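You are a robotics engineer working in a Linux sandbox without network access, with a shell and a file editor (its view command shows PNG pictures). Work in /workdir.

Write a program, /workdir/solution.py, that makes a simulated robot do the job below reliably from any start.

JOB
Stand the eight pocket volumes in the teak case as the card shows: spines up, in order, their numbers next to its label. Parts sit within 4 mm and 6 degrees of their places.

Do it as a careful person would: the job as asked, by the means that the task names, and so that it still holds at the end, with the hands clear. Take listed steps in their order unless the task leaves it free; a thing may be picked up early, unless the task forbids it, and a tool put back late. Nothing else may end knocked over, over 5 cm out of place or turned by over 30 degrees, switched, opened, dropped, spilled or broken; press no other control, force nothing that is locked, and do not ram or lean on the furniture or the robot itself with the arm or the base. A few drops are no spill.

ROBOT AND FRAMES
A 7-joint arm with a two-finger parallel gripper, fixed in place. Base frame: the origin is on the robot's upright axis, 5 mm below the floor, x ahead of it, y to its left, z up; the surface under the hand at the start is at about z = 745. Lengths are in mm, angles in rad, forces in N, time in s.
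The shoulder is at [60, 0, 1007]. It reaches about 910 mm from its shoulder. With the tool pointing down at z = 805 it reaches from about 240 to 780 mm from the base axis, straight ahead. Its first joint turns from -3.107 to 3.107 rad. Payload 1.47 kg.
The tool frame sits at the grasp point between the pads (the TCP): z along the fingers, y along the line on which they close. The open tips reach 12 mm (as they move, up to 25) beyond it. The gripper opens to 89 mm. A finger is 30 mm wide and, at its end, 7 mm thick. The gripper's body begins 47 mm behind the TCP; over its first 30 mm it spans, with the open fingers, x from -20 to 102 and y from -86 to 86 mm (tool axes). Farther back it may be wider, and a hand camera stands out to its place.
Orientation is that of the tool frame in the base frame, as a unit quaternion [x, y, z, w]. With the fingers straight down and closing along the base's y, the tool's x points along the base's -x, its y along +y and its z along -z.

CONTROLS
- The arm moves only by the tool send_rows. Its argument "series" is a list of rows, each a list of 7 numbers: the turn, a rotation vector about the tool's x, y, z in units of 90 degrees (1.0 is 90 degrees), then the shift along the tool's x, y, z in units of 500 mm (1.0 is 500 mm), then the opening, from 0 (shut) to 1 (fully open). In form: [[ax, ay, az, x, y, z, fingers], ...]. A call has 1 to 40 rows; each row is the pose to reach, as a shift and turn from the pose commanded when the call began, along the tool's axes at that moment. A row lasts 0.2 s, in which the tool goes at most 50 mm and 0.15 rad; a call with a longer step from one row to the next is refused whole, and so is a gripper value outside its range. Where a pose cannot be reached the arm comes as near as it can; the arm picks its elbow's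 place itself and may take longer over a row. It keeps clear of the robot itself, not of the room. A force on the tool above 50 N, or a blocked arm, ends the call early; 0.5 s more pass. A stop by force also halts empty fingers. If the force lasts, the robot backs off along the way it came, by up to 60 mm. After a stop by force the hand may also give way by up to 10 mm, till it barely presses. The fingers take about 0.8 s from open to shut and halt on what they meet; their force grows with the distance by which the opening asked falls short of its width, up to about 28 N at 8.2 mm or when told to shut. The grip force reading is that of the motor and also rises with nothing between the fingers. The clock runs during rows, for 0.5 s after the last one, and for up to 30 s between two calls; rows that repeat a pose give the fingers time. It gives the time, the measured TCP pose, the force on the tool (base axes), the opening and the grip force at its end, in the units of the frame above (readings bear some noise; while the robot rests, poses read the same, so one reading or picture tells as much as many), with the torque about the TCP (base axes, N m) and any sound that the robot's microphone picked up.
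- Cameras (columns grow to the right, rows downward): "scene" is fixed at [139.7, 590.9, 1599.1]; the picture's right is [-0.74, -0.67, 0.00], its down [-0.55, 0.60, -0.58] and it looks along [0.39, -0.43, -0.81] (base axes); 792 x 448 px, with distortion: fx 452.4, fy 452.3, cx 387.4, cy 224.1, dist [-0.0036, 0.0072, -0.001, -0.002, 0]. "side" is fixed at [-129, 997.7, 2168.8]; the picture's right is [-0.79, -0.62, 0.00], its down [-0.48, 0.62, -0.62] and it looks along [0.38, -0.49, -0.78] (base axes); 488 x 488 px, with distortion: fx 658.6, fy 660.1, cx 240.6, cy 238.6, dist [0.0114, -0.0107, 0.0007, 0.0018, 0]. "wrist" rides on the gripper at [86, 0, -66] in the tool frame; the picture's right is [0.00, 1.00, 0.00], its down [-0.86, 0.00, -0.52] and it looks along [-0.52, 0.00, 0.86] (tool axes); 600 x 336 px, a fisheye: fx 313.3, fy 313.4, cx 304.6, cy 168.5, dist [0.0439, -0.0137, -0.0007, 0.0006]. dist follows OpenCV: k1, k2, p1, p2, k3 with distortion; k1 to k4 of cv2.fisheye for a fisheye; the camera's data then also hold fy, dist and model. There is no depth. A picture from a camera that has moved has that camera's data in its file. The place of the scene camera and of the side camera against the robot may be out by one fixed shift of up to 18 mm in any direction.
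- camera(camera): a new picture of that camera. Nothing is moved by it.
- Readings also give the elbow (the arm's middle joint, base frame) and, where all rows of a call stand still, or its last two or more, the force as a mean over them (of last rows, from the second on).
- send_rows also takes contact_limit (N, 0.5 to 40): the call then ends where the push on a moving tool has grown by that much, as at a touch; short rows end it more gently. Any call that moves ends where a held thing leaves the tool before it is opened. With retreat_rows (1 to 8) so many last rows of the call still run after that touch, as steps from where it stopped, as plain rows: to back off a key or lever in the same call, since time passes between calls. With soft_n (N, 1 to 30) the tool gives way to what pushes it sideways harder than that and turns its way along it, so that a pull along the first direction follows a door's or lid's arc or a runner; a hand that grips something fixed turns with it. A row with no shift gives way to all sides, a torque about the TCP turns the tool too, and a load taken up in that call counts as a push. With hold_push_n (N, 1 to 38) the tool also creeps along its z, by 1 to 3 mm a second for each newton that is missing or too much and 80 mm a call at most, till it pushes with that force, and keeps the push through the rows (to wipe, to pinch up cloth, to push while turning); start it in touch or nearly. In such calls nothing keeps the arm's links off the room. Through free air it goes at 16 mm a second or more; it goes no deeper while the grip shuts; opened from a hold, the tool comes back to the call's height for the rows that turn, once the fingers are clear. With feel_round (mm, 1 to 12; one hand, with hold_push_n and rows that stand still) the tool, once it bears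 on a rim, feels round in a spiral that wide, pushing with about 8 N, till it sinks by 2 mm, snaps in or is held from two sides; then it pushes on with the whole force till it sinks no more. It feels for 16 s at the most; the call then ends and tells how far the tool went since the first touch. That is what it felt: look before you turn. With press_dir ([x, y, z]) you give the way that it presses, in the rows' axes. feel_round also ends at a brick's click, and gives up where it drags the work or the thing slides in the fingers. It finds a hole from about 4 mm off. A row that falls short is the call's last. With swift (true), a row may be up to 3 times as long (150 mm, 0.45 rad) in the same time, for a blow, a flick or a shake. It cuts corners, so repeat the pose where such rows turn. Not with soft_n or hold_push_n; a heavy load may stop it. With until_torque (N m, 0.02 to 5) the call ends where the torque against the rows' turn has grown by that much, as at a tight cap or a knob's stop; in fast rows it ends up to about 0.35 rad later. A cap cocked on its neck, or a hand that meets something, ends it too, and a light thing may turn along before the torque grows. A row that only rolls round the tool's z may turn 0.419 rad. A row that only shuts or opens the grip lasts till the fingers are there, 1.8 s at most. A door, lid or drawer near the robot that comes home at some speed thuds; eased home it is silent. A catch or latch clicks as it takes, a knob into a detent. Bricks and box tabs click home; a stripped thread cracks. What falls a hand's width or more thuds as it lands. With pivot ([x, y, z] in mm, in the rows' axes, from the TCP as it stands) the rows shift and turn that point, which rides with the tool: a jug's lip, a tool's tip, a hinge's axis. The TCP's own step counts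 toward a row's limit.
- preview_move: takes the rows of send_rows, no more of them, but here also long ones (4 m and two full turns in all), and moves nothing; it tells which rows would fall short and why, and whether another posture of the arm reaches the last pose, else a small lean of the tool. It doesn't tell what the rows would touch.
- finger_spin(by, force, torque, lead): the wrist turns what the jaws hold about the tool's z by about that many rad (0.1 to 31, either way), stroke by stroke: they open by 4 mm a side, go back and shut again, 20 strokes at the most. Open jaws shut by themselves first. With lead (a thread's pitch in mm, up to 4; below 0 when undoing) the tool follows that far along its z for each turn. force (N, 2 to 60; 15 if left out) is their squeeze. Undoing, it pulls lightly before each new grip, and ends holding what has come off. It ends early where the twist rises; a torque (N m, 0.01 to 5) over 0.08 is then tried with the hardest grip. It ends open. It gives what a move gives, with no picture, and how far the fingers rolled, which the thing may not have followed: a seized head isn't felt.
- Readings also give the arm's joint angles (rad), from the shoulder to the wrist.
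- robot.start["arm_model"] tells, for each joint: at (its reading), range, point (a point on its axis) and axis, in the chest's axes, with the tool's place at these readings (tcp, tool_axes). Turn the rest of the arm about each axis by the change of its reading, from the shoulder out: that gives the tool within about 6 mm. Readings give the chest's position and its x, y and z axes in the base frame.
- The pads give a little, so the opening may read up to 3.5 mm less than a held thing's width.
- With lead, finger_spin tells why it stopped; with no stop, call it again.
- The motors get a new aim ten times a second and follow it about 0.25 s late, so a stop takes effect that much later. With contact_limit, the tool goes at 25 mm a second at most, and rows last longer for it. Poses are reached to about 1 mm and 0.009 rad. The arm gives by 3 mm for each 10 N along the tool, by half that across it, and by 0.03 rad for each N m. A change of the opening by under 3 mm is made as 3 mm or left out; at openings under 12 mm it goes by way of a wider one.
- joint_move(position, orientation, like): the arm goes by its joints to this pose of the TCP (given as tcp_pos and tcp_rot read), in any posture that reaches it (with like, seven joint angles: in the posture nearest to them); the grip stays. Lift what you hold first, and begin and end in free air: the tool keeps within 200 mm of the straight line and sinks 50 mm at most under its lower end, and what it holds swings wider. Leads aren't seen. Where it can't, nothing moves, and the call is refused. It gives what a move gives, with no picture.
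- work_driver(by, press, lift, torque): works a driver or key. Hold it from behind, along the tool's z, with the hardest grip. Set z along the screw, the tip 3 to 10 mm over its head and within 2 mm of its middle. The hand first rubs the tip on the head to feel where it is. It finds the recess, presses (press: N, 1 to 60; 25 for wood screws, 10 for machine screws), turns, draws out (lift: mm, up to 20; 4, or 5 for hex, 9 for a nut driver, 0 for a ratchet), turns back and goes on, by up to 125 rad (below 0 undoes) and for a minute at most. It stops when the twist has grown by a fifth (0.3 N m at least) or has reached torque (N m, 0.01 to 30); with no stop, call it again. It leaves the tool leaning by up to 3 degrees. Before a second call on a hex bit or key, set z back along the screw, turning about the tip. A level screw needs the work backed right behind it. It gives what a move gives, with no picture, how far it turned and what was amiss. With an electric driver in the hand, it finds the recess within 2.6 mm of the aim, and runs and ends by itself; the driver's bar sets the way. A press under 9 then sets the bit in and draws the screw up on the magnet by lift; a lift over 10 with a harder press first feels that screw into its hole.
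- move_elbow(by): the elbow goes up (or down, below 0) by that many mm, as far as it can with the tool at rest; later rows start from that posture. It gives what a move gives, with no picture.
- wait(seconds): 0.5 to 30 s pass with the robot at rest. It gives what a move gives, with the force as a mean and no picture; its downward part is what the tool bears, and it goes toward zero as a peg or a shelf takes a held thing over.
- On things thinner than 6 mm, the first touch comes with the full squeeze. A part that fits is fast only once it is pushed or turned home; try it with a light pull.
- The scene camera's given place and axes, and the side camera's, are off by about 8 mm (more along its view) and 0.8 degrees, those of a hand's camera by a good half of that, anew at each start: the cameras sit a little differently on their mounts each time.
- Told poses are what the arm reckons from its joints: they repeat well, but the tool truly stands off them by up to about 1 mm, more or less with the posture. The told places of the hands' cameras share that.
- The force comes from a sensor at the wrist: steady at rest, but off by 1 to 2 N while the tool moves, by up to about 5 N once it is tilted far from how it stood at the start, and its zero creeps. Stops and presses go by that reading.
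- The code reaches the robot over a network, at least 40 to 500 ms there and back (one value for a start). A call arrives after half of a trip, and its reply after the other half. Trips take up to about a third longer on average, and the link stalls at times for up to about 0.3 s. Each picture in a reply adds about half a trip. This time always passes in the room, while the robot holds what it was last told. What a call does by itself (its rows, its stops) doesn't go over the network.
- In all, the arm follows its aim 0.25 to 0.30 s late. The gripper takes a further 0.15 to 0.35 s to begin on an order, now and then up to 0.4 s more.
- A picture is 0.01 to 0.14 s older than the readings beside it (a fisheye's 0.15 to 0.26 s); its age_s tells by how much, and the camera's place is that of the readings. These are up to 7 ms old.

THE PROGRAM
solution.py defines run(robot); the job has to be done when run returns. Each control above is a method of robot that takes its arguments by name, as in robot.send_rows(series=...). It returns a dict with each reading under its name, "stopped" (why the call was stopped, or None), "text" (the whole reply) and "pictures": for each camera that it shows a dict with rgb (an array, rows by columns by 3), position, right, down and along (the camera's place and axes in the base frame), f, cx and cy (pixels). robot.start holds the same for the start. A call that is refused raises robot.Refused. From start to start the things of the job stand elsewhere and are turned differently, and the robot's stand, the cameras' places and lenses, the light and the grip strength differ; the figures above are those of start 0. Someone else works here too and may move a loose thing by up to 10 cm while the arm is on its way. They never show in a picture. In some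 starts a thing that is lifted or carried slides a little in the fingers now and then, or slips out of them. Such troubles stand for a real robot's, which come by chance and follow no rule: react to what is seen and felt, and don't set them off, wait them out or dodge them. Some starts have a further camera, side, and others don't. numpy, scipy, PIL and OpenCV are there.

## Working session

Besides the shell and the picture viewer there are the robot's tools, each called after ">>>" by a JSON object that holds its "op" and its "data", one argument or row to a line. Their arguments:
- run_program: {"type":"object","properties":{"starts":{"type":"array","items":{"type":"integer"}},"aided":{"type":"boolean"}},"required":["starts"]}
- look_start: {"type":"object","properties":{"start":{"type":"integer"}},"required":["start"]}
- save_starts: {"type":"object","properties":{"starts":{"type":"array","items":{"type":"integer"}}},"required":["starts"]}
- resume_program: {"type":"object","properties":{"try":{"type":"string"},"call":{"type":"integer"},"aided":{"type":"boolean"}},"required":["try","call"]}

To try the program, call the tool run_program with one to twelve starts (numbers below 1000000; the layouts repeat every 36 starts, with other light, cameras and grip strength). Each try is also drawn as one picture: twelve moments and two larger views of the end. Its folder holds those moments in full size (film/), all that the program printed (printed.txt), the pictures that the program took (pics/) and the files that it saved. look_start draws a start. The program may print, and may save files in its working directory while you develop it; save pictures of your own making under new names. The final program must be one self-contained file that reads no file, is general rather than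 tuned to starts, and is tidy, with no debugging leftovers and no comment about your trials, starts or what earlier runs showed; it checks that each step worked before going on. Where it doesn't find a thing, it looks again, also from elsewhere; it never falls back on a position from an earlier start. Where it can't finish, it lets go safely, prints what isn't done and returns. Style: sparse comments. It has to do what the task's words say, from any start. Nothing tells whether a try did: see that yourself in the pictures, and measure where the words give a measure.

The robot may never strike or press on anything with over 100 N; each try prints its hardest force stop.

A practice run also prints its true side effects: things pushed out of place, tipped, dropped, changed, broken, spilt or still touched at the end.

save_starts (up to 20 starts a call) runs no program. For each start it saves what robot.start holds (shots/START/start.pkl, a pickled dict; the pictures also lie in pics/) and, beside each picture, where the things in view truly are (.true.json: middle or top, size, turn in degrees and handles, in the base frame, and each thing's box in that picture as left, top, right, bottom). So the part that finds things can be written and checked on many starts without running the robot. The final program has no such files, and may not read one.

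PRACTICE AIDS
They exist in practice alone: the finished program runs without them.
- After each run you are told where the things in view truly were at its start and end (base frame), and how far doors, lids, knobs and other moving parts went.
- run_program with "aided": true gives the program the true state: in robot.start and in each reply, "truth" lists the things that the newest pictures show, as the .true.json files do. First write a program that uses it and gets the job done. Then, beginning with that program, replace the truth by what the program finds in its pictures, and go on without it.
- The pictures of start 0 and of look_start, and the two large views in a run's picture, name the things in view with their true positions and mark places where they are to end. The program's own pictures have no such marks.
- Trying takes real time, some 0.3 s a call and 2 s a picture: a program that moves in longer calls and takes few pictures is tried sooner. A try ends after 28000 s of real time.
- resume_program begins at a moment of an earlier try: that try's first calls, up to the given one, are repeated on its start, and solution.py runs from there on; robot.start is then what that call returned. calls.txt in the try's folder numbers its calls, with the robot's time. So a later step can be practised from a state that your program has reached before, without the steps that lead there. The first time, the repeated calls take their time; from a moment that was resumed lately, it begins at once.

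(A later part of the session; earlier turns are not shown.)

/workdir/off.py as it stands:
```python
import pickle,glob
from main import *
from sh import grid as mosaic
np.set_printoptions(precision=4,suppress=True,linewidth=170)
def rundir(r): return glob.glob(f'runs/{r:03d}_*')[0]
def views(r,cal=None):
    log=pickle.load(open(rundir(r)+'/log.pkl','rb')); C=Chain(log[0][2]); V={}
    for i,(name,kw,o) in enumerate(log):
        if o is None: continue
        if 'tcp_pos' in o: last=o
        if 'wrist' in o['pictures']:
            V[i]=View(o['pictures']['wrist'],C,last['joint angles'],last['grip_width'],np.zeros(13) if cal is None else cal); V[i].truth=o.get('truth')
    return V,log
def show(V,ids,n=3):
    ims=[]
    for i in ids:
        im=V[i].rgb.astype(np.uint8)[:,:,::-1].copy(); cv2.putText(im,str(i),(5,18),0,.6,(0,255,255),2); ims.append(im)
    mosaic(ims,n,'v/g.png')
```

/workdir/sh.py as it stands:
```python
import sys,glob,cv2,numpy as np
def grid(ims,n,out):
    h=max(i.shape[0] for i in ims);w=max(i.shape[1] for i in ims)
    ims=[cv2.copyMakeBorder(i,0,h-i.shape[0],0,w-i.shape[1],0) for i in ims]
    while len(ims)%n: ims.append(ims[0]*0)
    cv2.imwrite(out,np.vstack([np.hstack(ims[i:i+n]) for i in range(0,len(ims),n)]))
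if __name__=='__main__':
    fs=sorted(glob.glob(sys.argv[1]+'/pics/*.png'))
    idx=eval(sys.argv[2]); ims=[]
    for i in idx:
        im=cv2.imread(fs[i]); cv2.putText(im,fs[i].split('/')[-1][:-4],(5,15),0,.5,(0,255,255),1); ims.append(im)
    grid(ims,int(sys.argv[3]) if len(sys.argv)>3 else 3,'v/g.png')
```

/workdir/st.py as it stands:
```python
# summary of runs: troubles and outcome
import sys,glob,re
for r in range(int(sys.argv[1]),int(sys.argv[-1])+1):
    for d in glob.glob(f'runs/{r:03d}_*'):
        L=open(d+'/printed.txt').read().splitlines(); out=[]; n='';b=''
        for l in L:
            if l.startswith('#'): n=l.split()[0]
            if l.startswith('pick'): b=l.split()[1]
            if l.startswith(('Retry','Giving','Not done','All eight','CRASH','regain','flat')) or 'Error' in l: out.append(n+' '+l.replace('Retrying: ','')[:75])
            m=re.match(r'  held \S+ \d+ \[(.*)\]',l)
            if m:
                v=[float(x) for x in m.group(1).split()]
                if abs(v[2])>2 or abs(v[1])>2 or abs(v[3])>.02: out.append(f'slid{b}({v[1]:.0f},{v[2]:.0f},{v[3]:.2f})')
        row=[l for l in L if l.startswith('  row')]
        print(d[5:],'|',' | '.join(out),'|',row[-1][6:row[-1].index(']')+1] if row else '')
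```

>>> {"op": "run_program", "data": {
  "starts": [2,3,4,5,8,12]
}}

```text
start 2: the program ran to its end; ended at 339 s after 164 calls; force stops 0; side effects: none; picture: runs/009_start2/film.png
truly, at the start (base frame, mm): teak book case middle [410.0, 283.0, 774.0], turned -147.0 degrees; pocket volume middle [302.0, 585.0, 796.0], turned -68.0 degrees; pocket volume middle [322.0, 536.0, 796.0], turned 112.0 degrees; pocket volume middle [343.0, 486.0, 796.0], turned -68.0 degrees; pocket volume middle [364.0, 436.0, 796.0], turned -68.0 degrees; pocket volume middle [494.0, 115.0, 796.0], turned -39.0 degrees; pocket volume middle [536.0, 80.0, 796.0], turned 141.0 degrees; pocket volume middle [578.0, 46.0, 796.0], turned -39.0 degrees; pocket volume middle [620.0, 12.0, 796.0], turned -39.0 degrees; sorting stand middle [557.0, 63.0, 753.0], turned -39.0 degrees; new cover middle [733.0, -179.0, 740.0], turned -57.0 degrees; thumb nut middle [870.0, -62.0, 741.0], turned -54.0 degrees
truly, at the end (base frame, mm): teak book case middle [410.0, 283.0, 774.0], turned -147.0 degrees; pocket volume middle [383.0, 266.0, 798.0], turned -147.0 degrees; pocket volume middle [459.0, 314.0, 798.0], turned -147.0 degrees; pocket volume middle [345.0, 240.0, 798.0], turned -147.0 degrees; pocket volume middle [439.0, 302.0, 798.0], turned -147.0 degrees; pocket volume middle [420.0, 290.0, 798.0], turned -147.0 degrees; pocket volume middle [364.0, 253.0, 798.0], turned -147.0 degrees; pocket volume middle [476.0, 327.0, 798.0], turned -147.0 degrees; pocket volume middle [404.0, 277.0, 798.0], turned -147.0 degrees; sorting stand middle [557.0, 63.0, 753.0], turned -39.0 degrees; sorting stand middle [333.0, 511.0, 753.0], turned -68.0 degrees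; picture card middle [704.0, 366.0, 867.0], turned -58.0 degrees
2  0.005] 0.0 18 [ 0.641  0.795 -2.366  0.005]
  row [-0.1, -0.6, -0.1, -0.0, -0.0, 0.1, 0.3] [ 0.334 -0.867  1.365  0.005 -0.    -0.002]
grip 1 0 0
#148 join t309.2 [350.5,488.1,922.6] F[0.7,-0.5,0.3] T[0.13,0.07,0.0] g59.7/0.0 
#149 send t310.5 [350.7,488.0,922.9] F[0.5,-0.7,0.2] T[0.14,0.04,0.0] g41.6/0.1 
#150 camera
pick 1 0.99 1 [-0.673 -0.127 -0.712  0.001  0.     0.008] 115.4
#151 send t313.2 [342.3,484.4,887.8] F[0.6,-0.6,-0.1] T[0.1,0.07,-0.01] g41.6/0.1 
#152 send t315.6 [342.7,484.6,853.0] F[0.4,-0.2,0.0] T[0.05,0.04,0.01] g41.6/0.1 
#153 send t317.5 [342.8,484.6,853.1] F[0.5,-0.2,0.2] T[0.03,0.04,0.04] g24.0/21.8 
#154 camera
  held 0.95 20 [ 0.464  0.694 -0.023  0.003 -0.     0.004]
#155 send t322.4 [343.0,485.4,974.7] F[0.5,-0.4,-2.7] T[0.08,0.07,-0.01] g24.0/21.8 
#156 join t324.5 [352.4,202.6,975.5] F[0.6,-0.5,-2.5] T[0.1,0.08,-0.01] g24.0/22.2 
#157 camera
  held 0.95 20 [ 0.631  0.567 -0.152 -0.     0.     0.005]
  case [-0.281 -0.126 -2.346 -0.001] 0.0 3 [-0.281 -0.126 -2.346 -0.001]
#158 send t326.6 [336.8,234.9,972.5] F[0.5,-0.5,-2.5] T[0.11,0.05,-0.01] g24.0/22.0 
#159 send t329.3 [336.8,235.1,926.8] F[0.5,-0.5,-2.6] T[0.11,0.06,0.0] g24.0/21.6 
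#160 send t330.9 [345.6,240.8,926.4] F[-1.2,-1.4,-2.3] T[-0.04,0.19,-0.04] g24.0/21.9 
#161 send t334.6 [343.8,239.1,875.3] F[0.5,-0.3,-2.4] T[0.08,0.05,0.0] g24.0/22.0 
#162 send t336.3 [344.0,239.8,875.1] F[0.4,-0.3,-0.3] T[0.06,0.04,-0.02] g27.5/0.2 
#163 send t338.1 [363.4,209.9,950.6] F[0.5,-0.3,-0.1] T[0.08,0.05,-0.01] g59.7/0.0 
#164 camera
  case [-0.286 -0.37  -2.222 -0.002] 1.0 13 [-0.315 -0.448 -2.222 -0.002]
  row [0.5, 0.0, 0.9, 0.2, 1.0, 0.9, 0.5, 1.6] [ 1.559  0.927  2.463  0.003 -0.    -0.006]
All eight volumes stand in the case.
----------------------------------------------------------------------------------------------------------------------------------------------------------------------------------------------------------------------------------------------------------------------------------------------------------------------------------------------------------------------------------------------------------------------------------------------------------------------------------------------------------------------------------------------------------------------------------------------------------------------------------------------------------------------------------------------------------------------------------------------------------------------------------------

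start 3: the program ran to its end; ended at 346 s after 168 calls; force stops 0; side effects: none; picture: runs/009_start3/film.png
truly, at the start (base frame, mm): teak book case middle [460.0, 263.0, 787.0], turned -94.0 degrees; pocket volume middle [511.0, 615.0, 799.0], turned 50.0 degrees; pocket volume middle [366.0, 545.0, 809.0], turned 86.0 degrees; pocket volume middle [362.0, 491.0, 809.0], turned -94.0 degrees; pocket volume middle [358.0, 437.0, 809.0], turned -94.0 degrees; pocket volume middle [618.0, 107.0, 809.0], turned -100.0 degrees; pocket volume middle [608.0, 54.0, 809.0], turned 80.0 degrees; pocket volume middle [598.0, 0.0, 809.0], turned -100.0 degrees; pocket volume middle [589.0, -53.0, 809.0], turned -100.0 degrees; sorting stand middle [603.0, 27.0, 766.0], turned -100.0 degrees
truly, at the end (base frame, mm): teak book case middle [460.0, 263.0, 787.0], turned -94.0 degrees; pocket volume middle [457.0, 232.0, 811.0], turned -94.0 degrees; pocket volume middle [464.0, 321.0, 811.0], turned -94.0 degrees; pocket volume middle [455.0, 185.0, 811.0], turned -94.0 degrees; pocket volume middle [463.0, 298.0, 811.0], turned -94.0 degrees; pocket volume middle [462.0, 276.0, 811.0], turned -94.0 degrees; pocket volume middle [455.0, 209.0, 811.0], turned -94.0 degrees; pocket volume middle [466.0, 343.0, 811.0], turned -94.0 degrees; pocket volume middle [459.0, 256.0, 811.0], turned -94.0 degrees; sorting stand middle [603.0, 27.0, 766.0], turned -100.0 degrees; picture card middle [793.0, 328.0, 880.0], turned -77.0 degrees; sorting stand middle [364.0, 518.0, 766.0], turned -94.0 degrees
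19 [ 0.086  0.97  -2.022 -0.003]
  row [-0.5, -0.7, -0.5, -0.4, -0.5, -0.4, -0.3] [-0.329 -1.079  1.39   0.001 -0.    -0.001]
grip 1 0 0
#152 join t316.7 [369.5,490.7,934.9] F[-0.4,-0.7,0.3] T[0.11,-0.07,0.0] g59.7/0.0 
#153 send t318.2 [369.5,490.6,934.7] F[-0.2,-0.7,0.1] T[0.11,-0.03,-0.01] g41.6/0.1 
#154 camera
pick 1 0.98 1 [-0.334  0.464 -0.268  0.002  0.     0.   ] 115.4
#155 send t320.9 [361.3,491.4,901.4] F[-0.2,-0.5,0.4] T[0.09,-0.04,0.01] g41.6/0.2 
#156 send t323.4 [361.8,491.1,865.7] F[-0.1,-0.3,0.2] T[0.06,-0.02,0.01] g41.6/0.1 
#157 send t325.0 [361.8,491.2,865.9] F[-0.2,-0.3,0.4] T[0.07,-0.01,0.0] g23.9/27.7 
#158 camera
  held 0.95 20 [ 0.33  -0.509 -0.289 -0.004 -0.    -0.   ]
#159 send t329.9 [360.7,491.0,987.6] F[-0.2,-0.7,-2.3] T[0.13,-0.03,0.0] g23.9/28.1 
#160 join t331.6 [488.8,169.0,989.0] F[-0.3,-0.5,-2.2] T[0.09,-0.06,0.01] g23.9/27.5 
#161 camera
  held 0.95 20 [ 0.344 -0.482 -0.254 -0.004  0.     0.001]
  case [-0.001 -1.215 -1.831 -0.001] 0.0 0 [-0.001 -1.215 -1.831 -0.001]
#162 send t333.7 [453.9,177.8,984.9] F[-0.2,-0.8,-2.3] T[0.15,-0.03,0.0] g23.9/27.9 
#163 send t336.3 [453.7,177.5,939.4] F[-0.4,-0.5,-2.2] T[0.1,-0.06,0.01] g23.9/27.8 
#164 send t338.0 [454.9,187.9,940.1] F[-0.5,-1.2,-2.3] T[0.04,-0.07,-0.01] g23.9/28.3 
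#165 send t341.8 [454.8,186.4,888.5] F[-0.5,-0.5,-0.7] T[0.13,-0.08,0.01] g23.9/27.6 
#166 send t343.3 [454.4,185.8,888.4] F[-0.4,-0.3,0.3] T[0.02,-0.09,0.0] g27.6/0.0 
#167 send t345.2 [489.7,183.3,963.6] F[-0.1,-0.5,0.4] T[0.08,-0.02,0.0] g59.7/0.1 
#168 camera
  case [-0.226 -0.302 -1.658 -0.   ] 1.0 17 [-0.295 -0.447 -1.656 -0.002]
  row [-0.5, -0.5, 0.3, -0.3, 0.0, 0.2, 0.0, 1.7] [1.699 1.386 1.775 0.001 0.    0.01 ]
All eight volumes stand in the case.
----------------------------------------------------------------------------------------------------------------------------------------------------------------------------------------------------------------------------------------------------------------------------------------------------------------------------------------------------------------------------------------------------------------------------------------------------------------------------------------------------------------------------------------------------------------------------------------------------------------------------------------------------------------------------------------------------------------------------------------------------------------------------------------

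start 4: the program ran to its end; ended at 950 s after 336 calls; force stops 0; side effects: none; picture: runs/009_start4/film.png
truly, at the start (base frame, mm): teak book case middle [464.0, 65.0, 771.0], turned 11.0 degrees; pocket volume middle [407.0, 490.0, 783.0], turned 116.0 degrees; pocket volume middle [494.0, 377.0, 793.0], turned 93.0 degrees; pocket volume middle [497.0, 323.0, 793.0], turned -87.0 degrees; pocket volume middle [499.0, 269.0, 793.0], turned -87.0 degrees; pocket volume middle [401.0, -97.0, 793.0], turned -81.0 degrees; pocket volume middle [410.0, -150.0, 793.0], turned 99.0 degrees; pocket volume middle [419.0, -203.0, 793.0], turned -81.0 degrees; pocket volume middle [428.0, -256.0, 793.0], turned -81.0 degrees; sorting stand middle [415.0, -176.0, 750.0], turned -81.0 degrees; picture card middle [786.0, 30.0, 864.0], turned -87.0 degrees
truly, at the end (base frame, mm): teak book case middle [464.0, 65.0, 771.0], turned 11.0 degrees; pocket volume middle [407.0, 490.0, 783.0], turned 116.0 degrees; pocket volume middle [494.0, 377.0, 793.0], turned 93.0 degrees; pocket volume middle [497.0, 323.0, 793.0], turned -87.0 degrees; pocket volume middle [499.0, 269.0, 793.0], turned -87.0 degrees; pocket volume middle [401.0, -97.0, 793.0], turned -81.0 degrees; pocket volume middle [410.0, -150.0, 793.0], turned 99.0 degrees; pocket volume middle [419.0, -203.0, 793.0], turned -81.0 degrees; pocket volume middle [428.0, -256.0, 793.0], turned -81.0 degrees; picture card middle [786.0, 30.0, 864.0], turned -87.0 degrees; sorting stand middle [495.0, 350.0, 750.0], turned -87.0 degrees; sorting stand middle [415.0, -176.0, 750.0], turned -81.0 degrees
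1024.3] F[0.2,-0.1,0.5] T[0.02,0.0,0.01] g88.8/0.0 
#313 send t884.7 [506.2,124.4,1072.7] F[0.1,0.0,0.6] T[0.02,0.01,0.01] g88.8/0.1 
#314 join t886.1 [554.7,-75.4,1126.2] F[0.0,0.5,0.1] T[-0.05,-0.01,-0.03] g88.8/0.1 
#315 camera
seen [2]
   and None
#316 join t891.8 [416.7,406.4,1125.8] F[0.5,-0.2,0.2] T[0.03,0.05,0.06] g88.8/0.1 
#317 camera
seen [7, 1, 3]
   and None
#318 join t897.0 [511.9,163.4,1126.2] F[0.4,0.2,0.1] T[-0.01,0.04,0.01] g88.8/0.1 
#319 camera
seen [7, 6, 3]
   and (array([482.,  60., 846.]), 27)
#320 join t902.4 [467.3,570.4,1125.3] F[0.4,-0.1,-0.2] T[0.05,0.03,0.05] g88.8/0.0 
#321 camera
seen [3]
   and None
#322 join t907.2 [225.3,494.0,1125.9] F[0.4,0.0,0.1] T[0.01,0.03,0.04] g88.8/0.0 
#323 camera
seen [7, 3]
   and None
#324 join t913.4 [446.5,-212.6,1126.4] F[0.4,0.4,0.3] T[-0.03,0.05,-0.03] g88.8/0.0 
#325 camera
seen [2, 4, 5, 8]
   and (array([807.,  34., 813.]), 45)
#326 join t920.1 [380.8,116.7,1126.2] F[0.1,-0.1,0.1] T[0.02,0.0,0.03] g88.8/0.1 
#327 camera
seen [7, 1, 6, 3]
   and (array([463.,  71., 806.]), 59)
#328 join t926.8 [466.4,50.0,1006.9] F[0.4,0.2,0.4] T[-0.01,0.05,0.0] g88.8/0.0 
#329 camera
seen []
   and None
#330 join t932.5 [377.3,56.3,988.4] F[0.4,0.2,0.3] T[0.0,0.05,0.01] g88.8/0.1 
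#331 camera
seen [7, 1, 6]
   and (array([458., 110., 828.]), 43)
#332 join t939.6 [451.5,130.1,1029.2] F[0.4,0.2,0.0] T[-0.01,0.03,0.03] g88.8/0.1 
#333 camera
seen []
   and None
#334 join t945.5 [506.8,123.4,1024.7] F[0.2,0.1,0.0] T[0.01,0.01,0.01] g88.8/0.0 
#335 camera
seen [7, 1, 6]
   and None
Retrying: the case is not seen clearly
#336 send t949.6 [506.9,123.4,1024.6] F[0.3,0.0,0.1] T[0.03,0.05,0.01] g88.8/0.1 
Not done: volumes [1, 2, 3, 4, 5, 6, 7, 8] are not in place.
----------------------------------------------------------------------------------------------------------------------------------------------------------------------------------------------------------------------------------------------------------------------------------------------------------------------------------------------------------------------------------------------------------------------------------------------------------------------------------------------------------------------------------------------------------------------------------------------------------------------------------------------------------------------------------------------------------------------------------------------------------------------------------------

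start 5: the program ran to its end; ended at 344 s after 166 calls; force stops 0; side effects: none; picture: runs/009_start5/film.png
truly, at the start (base frame, mm): teak book case middle [211.0, 443.0, 774.0], turned 49.0 degrees; pocket volume middle [-70.0, 602.0, 785.0], turned -158.0 degrees; pocket volume middle [51.0, 709.0, 796.0], turned 143.0 degrees; pocket volume middle [94.0, 676.0, 795.0], turned -37.0 degrees; pocket volume middle [137.0, 644.0, 795.0], turned -37.0 degrees; pocket volume middle [386.0, 401.0, 796.0], turned -35.0 degrees; pocket volume middle [430.0, 370.0, 796.0], turned 145.0 degrees; pocket volume middle [474.0, 340.0, 795.0], turned -35.0 degrees; pocket volume middle [519.0, 309.0, 795.0], turned -35.0 degrees; sorting stand middle [452.0, 355.0, 753.0], turned -35.0 degrees; thumb nut middle [748.0, 205.0, 741.0], turned -46.0 degrees; new cover middle [629.0, 69.0, 740.0], turned -49.0 degrees
truly, at the end (base frame, mm): teak book case middle [211.0, 444.0, 774.0], turned 49.0 degrees; pocket volume middle [233.0, 470.0, 797.0], turned 49.0 degrees; pocket volume middle [173.0, 402.0, 798.0], turned 49.0 degrees; pocket volume middle [262.0, 504.0, 797.0], turned 49.0 degrees; pocket volume middle [190.0, 418.0, 797.0], turned 49.0 degrees; pocket volume middle [204.0, 436.0, 798.0], turned 49.0 degrees; pocket volume middle [248.0, 487.0, 798.0], turned 49.0 degrees; pocket volume middle [159.0, 384.0, 797.0], turned 49.0 degrees; pocket volume middle [216.0, 452.0, 798.0], turned 49.0 degrees; sorting stand middle [73.0, 693.0, 753.0], turned -37.0 degrees; sorting stand middle [452.0, 355.0, 753.0], turned -35.0 degrees
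 -1.603 -0.002]
  row [0.1, 0.1, 0.2, 0.2, 0.1, -0.3, -2.0] [-2.04   0.735  0.637  0.006 -0.    -0.   ]
grip 1 0 0
#150 join t314.1 [479.2,346.8,921.4] F[-0.1,-0.1,0.0] T[0.01,-0.02,-0.01] g59.7/0.1 
#151 send t315.6 [479.2,346.8,921.5] F[-0.1,-0.1,-0.1] T[-0.02,-0.02,-0.01] g40.3/0.0 
#152 camera
pick 8 0.99 8 [ 0.122 -0.244 -0.178  0.001 -0.    -0.002] 115.1
#153 send t318.3 [474.1,338.9,887.5] F[-0.2,0.0,0.2] T[-0.01,-0.04,-0.01] g40.3/0.1 
#154 send t320.9 [474.4,339.2,852.0] F[-0.3,-0.1,-0.1] T[0.01,-0.04,0.0] g40.3/0.0 
#155 send t322.8 [474.4,339.2,852.1] F[-0.1,-0.1,0.1] T[-0.02,0.0,-0.01] g22.9/27.9 
#156 camera
  held 0.96 21 [-0.193 -0.218 -0.252 -0.005  0.     0.001]
#157 send t327.7 [474.1,338.8,974.1] F[0.1,-0.1,-2.4] T[0.01,0.0,-0.02] g22.9/27.7 
#158 join t329.4 [123.1,398.4,976.7] F[0.1,0.1,-2.7] T[-0.02,0.01,-0.02] g22.9/27.7 
#159 camera
  held 0.95 21 [-0.335 -0.278 -0.368 -0.005 -0.    -0.001]
  case [-0.432 -0.333 -0.866  0.   ] 0.0 2 [-0.432 -0.333 -0.866  0.   ]
#160 send t331.6 [152.3,376.5,973.9] F[-0.1,0.0,-2.2] T[-0.01,-0.03,-0.01] g22.9/28.0 
#161 send t334.2 [151.5,376.4,927.5] F[0.0,-0.2,-3.0] T[0.02,-0.01,-0.01] g22.9/28.4 
#162 send t336.1 [160.1,385.4,927.2] F[-1.9,-2.0,-1.9] T[-0.19,0.21,0.02] g22.9/27.6 
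#163 send t339.8 [159.1,384.5,875.3] F[0.0,-0.2,-2.6] T[0.02,-0.01,-0.01] g22.9/27.8 
#164 send t341.5 [159.1,384.5,875.7] F[-0.1,-0.1,-0.9] T[-0.02,-0.01,-0.01] g26.4/0.1 
#165 send t343.4 [132.0,407.6,951.3] F[-0.3,0.1,0.1] T[-0.02,-0.04,-0.01] g59.7/0.0 
#166 camera
  case [ 0.088 -0.465 -1.35   0.002] 0.0 9 [ 0.088 -0.465 -1.35   0.002]
  row [-0.2, -0.5, -0.6, -0.5, -0.3, -0.8, -1.5, -1.8] [-1.833 -0.315  0.658 -0.001 -0.     0.004]
All eight volumes stand in the case.
----------------------------------------------------------------------------------------------------------------------------------------------------------------------------------------------------------------------------------------------------------------------------------------------------------------------------------------------------------------------------------------------------------------------------------------------------------------------------------------------------------------------------------------------------------------------------------------------------------------------------------------------------------------------------------------------------------------------------------------------------------------------------------------

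start 8: the program ran to its end; ended at 452 s after 213 calls; force stops 0; side effects: vs vol6 is still touched; picture: runs/009_start8/film.png
truly, at the start (base frame, mm): teak book case middle [336.0, 622.0, 782.0], turned 48.0 degrees; pocket volume middle [-5.0, 709.0, 803.0], turned -28.0 degrees; pocket volume middle [43.0, 684.0, 803.0], turned 152.0 degrees; pocket volume middle [90.0, 658.0, 803.0], turned -28.0 degrees; pocket volume middle [138.0, 633.0, 803.0], turned -28.0 degrees; pocket volume middle [343.0, 417.0, 803.0], turned -44.0 degrees; pocket volume middle [382.0, 380.0, 803.0], turned 136.0 degrees; pocket volume middle [421.0, 342.0, 803.0], turned -44.0 degrees; pocket volume middle [460.0, 305.0, 803.0], turned -44.0 degrees; sorting stand middle [67.0, 671.0, 761.0], turned -28.0 degrees; sorting stand middle [401.0, 361.0, 761.0], turned -44.0 degrees
truly, at the end (base frame, mm): teak book case middle [336.0, 622.0, 782.0], turned 48.0 degrees; pocket volume middle [359.0, 646.0, 805.0], turned 48.0 degrees; pocket volume middle [43.0, 684.0, 803.0], turned 152.0 degrees; pocket volume middle [388.0, 680.0, 805.0], turned 48.0 degrees; pocket volume middle [281.0, 561.0, 925.0], turned 48.0 degrees; pocket volume middle [325.0, 611.0, 805.0], turned 48.0 degrees; pocket volume middle [373.0, 664.0, 805.0], turned 48.0 degrees; pocket volume middle [421.0, 342.0, 803.0], turned -44.0 degrees; pocket volume middle [343.0, 628.0, 805.0], turned 48.0 degrees; sorting stand middle [401.0, 361.0, 761.0], turned -44.0 degrees; sorting stand middle [67.0, 671.0, 761.0], turned -28.0 degrees; picture card middle [447.0, 890.0, 874.0], turned -41.0 degrees
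nd t428.9 [282.4,560.8,981.2] F[-0.8,-0.2,-2.5] T[0.04,-0.13,0.0] g24.8/21.3 
#202 join t430.3 [280.4,610.8,985.2] F[-0.5,-0.3,-2.6] T[0.06,-0.09,0.01] g24.8/20.9 
#203 camera
  held 0.93 19 [ 0.016  0.044  0.019 -0.001 -0.    -0.   ]
  case False 0.72 23 [-0.029 -0.481 -0.399  0.002]
  case False 0.0 22 [ 0.096  0.395  0.586 -0.008]
  case False 0.81 23 [-0.647  0.811 -0.318 -0.002]
#204 send t434.4 [282.1,560.8,980.4] F[-0.3,0.1,-2.9] T[0.0,-0.06,0.0] g24.8/20.5 
#205 send t437.1 [281.6,561.2,934.9] F[-0.4,0.1,-2.6] T[0.0,-0.07,0.0] g24.8/20.7 
#206 send t438.6 [282.0,561.4,928.9] F[-0.4,0.0,-1.9] T[-0.01,-0.05,0.01] g24.8/21.4 stopped in row 5: the force on the tool changed by as much as was asked; the commanded pos
  twist 0.008130475572417587
Retrying: volume 6 caught on the way in
#207 send t440.6 [281.8,560.9,981.0] F[-0.4,-0.1,-3.1] T[0.02,-0.07,0.01] g24.8/20.4 
#208 join t441.9 [280.9,610.0,985.0] F[-0.6,0.1,-2.7] T[-0.01,-0.11,0.01] g24.8/21.4 
#209 camera
  held 0.93 19 [-0.003 -0.029 -0.012  0.001 -0.     0.   ]
  case False 0.74 22 [-0.059 -0.208 -0.666 -0.   ]
  case False 0.72 22 [ 0.252  0.336  0.737 -0.011]
  case False 0.78 22 [-0.541  0.282 -0.527 -0.006]
#210 send t445.9 [281.9,560.6,980.4] F[-0.5,0.3,-2.7] T[-0.05,-0.09,0.01] g24.8/21.1 
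#211 send t448.6 [282.3,561.0,934.3] F[-0.6,0.2,-2.5] T[-0.03,-0.12,0.0] g24.8/21.1 
#212 send t450.2 [282.6,561.1,928.9] F[-0.7,-0.4,-1.7] T[0.08,-0.06,0.01] g24.8/21.1 stopped in row 4: the force on the tool changed by as much as was asked; the commanded pos
  twist 0.11833952526662246
Retrying: volume 6 caught on the way in
#213 send t452.1 [282.0,561.1,980.9] F[-0.6,-0.1,-2.8] T[0.02,-0.1,0.0] g24.8/20.7 
Not done: volumes [6, 7, 8] are not in place.
----------------------------------------------------------------------------------------------------------------------------------------------------------------------------------------------------------------------------------------------------------------------------------------------------------------------------------------------------------------------------------------------------------------------------------------------------------------------------------------------------------------------------------------------------------------------------------------------------------------------------------------------------------------------------------------------------------------------------------------------------------------------------------------

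start 12: the program ran to its end; ended at 307 s after 156 calls; force stops 0; side effects: none; picture: runs/009_start12/film.png
truly, at the start (base frame, mm): teak book case middle [356.0, 568.0, 778.0], turned 42.0 degrees; pocket volume middle [76.0, 722.0, 800.0], turned -51.0 degrees; pocket volume middle [110.0, 680.0, 800.0], turned 129.0 degrees; pocket volume middle [143.0, 638.0, 800.0], turned -51.0 degrees; pocket volume middle [177.0, 595.0, 800.0], turned -51.0 degrees; pocket volume middle [456.0, 365.0, 800.0], turned -63.0 degrees; pocket volume middle [481.0, 317.0, 800.0], turned 117.0 degrees; pocket volume middle [505.0, 269.0, 800.0], turned -63.0 degrees; pocket volume middle [529.0, 220.0, 800.0], turned -63.0 degrees; sorting stand middle [493.0, 293.0, 757.0], turned -63.0 degrees
truly, at the end (base frame, mm): teak book case middle [356.0, 568.0, 778.0], turned 42.0 degrees; pocket volume middle [381.0, 592.0, 802.0], turned 42.0 degrees; pocket volume middle [313.0, 531.0, 802.0], turned 42.0 degrees; pocket volume middle [414.0, 622.0, 802.0], turned 42.0 degrees; pocket volume middle [332.0, 546.0, 802.0], turned 42.0 degrees; pocket volume middle [347.0, 562.0, 802.0], turned 42.0 degrees; pocket volume middle [399.0, 606.0, 802.0], turned 42.0 degrees; pocket volume middle [297.0, 515.0, 802.0], turned 42.0 degrees; pocket volume middle [364.0, 574.0, 802.0], turned 42.0 degrees; sorting stand middle [127.0, 659.0, 757.0], turned -51.0 degrees; picture card middle [483.0, 811.0, 871.0], turned -44.0 degrees; sorting stand middle [493.0, 293.0, 757.0], turned -63.0 degrees
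] 0.0 17 [-0.333  0.609 -2.07  -0.012]
  row [0.5, 0.7, 0.8, 0.2, 0.1, -0.3, -0.8] [-0.812  1.201  1.287  0.002  0.     0.003]
grip 1 0 0
#140 join t278.0 [511.7,271.4,927.1] F[-0.1,-0.3,-0.2] T[0.05,-0.02,-0.02] g59.5/0.1 
#141 send t279.4 [511.7,271.5,927.1] F[0.1,-0.3,-0.2] T[0.03,0.01,-0.01] g40.4/0.1 
#142 camera
pick 8 0.99 8 [ 0.245 -0.234 -0.035  0.002  0.     0.001] 115.6
#143 send t281.9 [504.1,269.3,893.5] F[-0.1,-0.5,0.3] T[0.09,-0.01,-0.01] g40.4/0.1 
#144 send t284.5 [504.9,270.3,857.3] F[0.3,-0.6,0.2] T[0.1,0.04,0.0] g40.4/0.1 
#145 send t286.3 [504.8,270.2,857.1] F[0.1,-0.6,0.0] T[0.09,0.02,-0.01] g23.2/28.1 
#146 camera
  held 0.94 21 [-0.236 -0.32   0.631  0.007  0.    -0.003]
#147 send t291.1 [504.8,269.7,978.7] F[0.3,-0.4,-2.7] T[0.07,0.03,-0.01] g22.8/27.6 
#148 join t293.3 [263.9,532.5,980.4] F[0.6,0.0,-2.9] T[0.01,0.09,0.0] g22.8/28.1 
#149 camera
  held 0.96 21 [-0.192 -0.36   0.569  0.006  0.    -0.003]
  case [-0.451 -0.378 -1.149 -0.001] 0.0 0 [-0.451 -0.378 -1.149 -0.001]
#150 send t295.3 [289.8,508.6,977.6] F[0.3,-0.4,-2.9] T[0.06,0.04,-0.01] g22.8/28.0 
#151 send t297.9 [289.3,508.9,932.2] F[-0.3,-0.1,-2.7] T[0.02,-0.06,0.0] g22.8/27.7 
#152 send t299.5 [297.2,515.9,932.1] F[-1.0,-1.5,-2.7] T[-0.09,0.05,0.11] g22.8/28.0 
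#153 send t303.1 [296.1,514.8,881.0] F[0.1,-0.7,-2.7] T[0.12,0.02,0.0] g22.8/27.8 
#154 send t304.7 [296.1,514.8,880.9] F[0.1,-0.5,-0.8] T[0.06,-0.02,0.0] g26.4/0.1 
#155 send t306.5 [272.4,541.0,956.6] F[-0.1,-0.3,0.2] T[0.04,-0.02,0.0] g59.5/0.0 
#156 camera
  case [ 0.493  0.108 -1.444  0.001] 0.0 8 [ 0.493  0.108 -1.444  0.001]
  row [0.4, -0.0, 0.1, -0.5, -0.3, -0.7, -1.0, -1.8] [-1.793 -0.029  1.035 -0.002 -0.     0.001]
All eight volumes stand in the case.
----------------------------------------------------------------------------------------------------------------------------------------------------------------------------------------------------------------------------------------------------------------------------------------------------------------------------------------------------------------------------------------------------------------------------------------------------------------------------------------------------------------------------------------------------------------------------------------------------------------------------------------------------------------------------------------------------------------------------------------------------------------------------------------
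```

```bash
cd /workdir && python3 st.py 9; grep -h '^table' runs/009*/printed.txt
```

```text
009_start3 | #48 volume 7 caught on the way in | #168 All eight volumes stand in the case. | [-0.5, -0.5, 0.3, -0.3, 0.0, 0.2, 0.0, 1.7]
009_start8 | slid1(0,-4,0.00) | #61 volume 3 met something over the case | slid3(-0,-7,-0.01) | #113 regain [336.89 621.62 820.76   0.     0.     0.84] | #135 regain [336.61 621.64 820.91   0.     0.     0.84] | #140 volume 6 caught on the way in | #146 volume 6 caught on the way in | #152 volume 6 caught on the way in | #158 volume 6 caught on the way in | #164 volume 6 caught on the way in | #170 volume 6 caught on the way in | #176 volume 6 caught on the way in | #182 volume 6 caught on the way in | #188 volume 6 caught on the way in | #194 volume 6 caught on the way in | #200 volume 6 caught on the way in | #206 volume 6 caught on the way in | #212 volume 6 caught on the way in | #213 Not done: volumes [6, 7, 8] are not in place. | [-50.8, -31.7, -2.4, -2.3, -6.5]
009_start5 | #166 All eight volumes stand in the case. | [-0.2, -0.5, -0.6, -0.5, -0.3, -0.8, -1.5, -1.8]
009_start2 | #100 volume 4 caught on the way in | #164 All eight volumes stand in the case. | [0.5, 0.0, 0.9, 0.2, 1.0, 0.9, 0.5, 1.6]
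009_start4 | #23 the case is not seen clearly | #47 the case is not seen clearly | #71 the case is not seen clearly | #95 the case is not seen clearly | #119 the case is not seen clearly | #143 the case is not seen clearly | #167 the case is not seen clearly | #191 the case is not seen clearly | #215 the case is not seen clearly | #239 the case is not seen clearly | #263 the case is not seen clearly | #287 the case is not seen clearly | #311 the case is not seen clearly | #335 the case is not seen clearly | #336 Not done: volumes [1, 2, 3, 4, 5, 6, 7, 8] are not in place. | 
009_start12 | #156 All eight volumes stand in the case. | [0.4, -0.0, 0.1, -0.5, -0.3, -0.7, -1.0, -1.8]
table [737.6 738.2 738.  738.1 738.1 737.8]
table [736.7 738.8 737.8 737.9 737.9 737.7]
table [734.3 733.3 733.8 733.1 733.5]
table [734.2 733.2 733.7 733.1 733.4]
table [746.7 746.  746.6 746.3 746.1]
table [746.3 745.7 746.3 746.  745.8 746.6]
table [733.6 733.  733.1 733.  732.9]
table [733.8 733.2 733.4 733.2 733.2 733.4]
table [740.1 740.3 740.4 740.5 740.6 740.3]
table [740.3 741.8 740.9 741.1 741.  740.7]
```

```bash
cd /workdir && grep -h -B2 -A8 twist runs/008*/printed.txt runs/009_start[23]/printed.txt | grep -E 'twist|send' | cut -c1-110; head -40 runs/009_start4/printed.txt | grep -v join | tr '\n' ' '; python3 -c "
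from off import *
import off
off.rundir=lambda r:'runs/009_start4'
V,log=off.views(9); print(list(V)[:14]); show(V,[7,15,17,19,21,23],2)
"
```

```text
#81 send t173.6 [465.2,141.2,938.3] F[-0.2,-0.4,-2.6] T[0.07,-0.02,0.0] g21.8/28.5 
#82 send t175.0 [465.5,141.1,932.0] F[-0.1,-0.3,-2.6] T[0.02,-0.01,0.0] g21.8/28.1 stopped in row 4: the force
  twist -0.044036857388926966
#83 send t176.8 [464.8,141.0,984.1] F[0.0,-0.3,-2.9] T[0.05,-0.02,0.0] g21.8/28.4 
#86 send t179.8 [464.8,142.9,983.8] F[-0.2,-0.1,-2.7] T[0.03,-0.05,0.0] g21.8/27.9 
#87 send t182.4 [464.9,142.4,937.5] F[-0.1,-0.2,-2.7] T[0.03,-0.03,0.0] g21.8/27.8 
#99 send t217.5 [393.3,272.0,927.9] F[0.4,-0.1,-2.4] T[0.04,0.03,0.01] g21.9/21.7 
#100 send t219.0 [393.8,271.8,921.5] F[0.5,-0.4,-2.4] T[0.07,0.06,-0.01] g21.9/22.1 stopped in row 4: the forc
  twist -0.04151703733896665
#101 send t220.8 [393.2,271.5,973.4] F[0.4,-0.2,-2.5] T[0.05,0.02,0.0] g21.9/22.1 
#104 send t223.9 [393.0,270.1,974.2] F[0.6,-0.4,-2.3] T[0.08,0.07,0.0] g21.9/21.6 
#105 send t226.6 [393.6,269.8,928.0] F[0.4,-0.3,-2.2] T[0.05,0.04,0.01] g21.9/22.0 
#47 send t118.6 [463.4,312.3,941.0] F[-0.3,0.1,-2.1] T[-0.01,-0.05,0.0] g20.7/28.1 
#48 send t120.2 [463.8,312.8,934.4] F[-0.3,-0.4,-1.4] T[-0.02,-0.11,-0.02] g20.7/28.6 stopped in row 5: the fo
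  twist 0.06056879954647738
#49 send t122.0 [463.3,311.9,986.7] F[-0.1,-0.1,-2.0] T[0.02,-0.02,0.0] g20.7/27.8 
#52 send t125.0 [462.1,312.0,987.0] F[-0.2,-0.1,-2.0] T[0.03,-0.03,0.0] g20.7/27.9 
#53 send t127.7 [462.3,311.9,941.5] F[-0.3,0.2,-1.8] T[-0.02,-0.05,0.0] g20.7/27.6 
#1 send t0.8 [442.2,-136.3,1072.0] F[-0.1,0.2,-0.4] T[-0.04,-0.01,0.0] g88.8/0.0  #3 camera seen [2]    and (array([788.,  22., 817.]), 32) #5 camera seen [7, 1, 3]    and None #7 camera seen [7, 6, 3]    and (array([463.,  70., 805.]), 33) #9 camera seen [3]    and None #11 camera seen [7, 3]    and None #13 camera seen [4, 2, 5, 8]    and None #15 camera seen [7, 6, 1, 3]    and (array([463.,  72., 806.]), 59) #17 camera seen []    and None #19 camera seen [7, 6, 1]    and (array([457., 110., 828.]), 42) #21 camera seen [] [0, 3, 5, 7, 9, 11, 13, 15, 17, 19, 21, 23, 27, 29]
```

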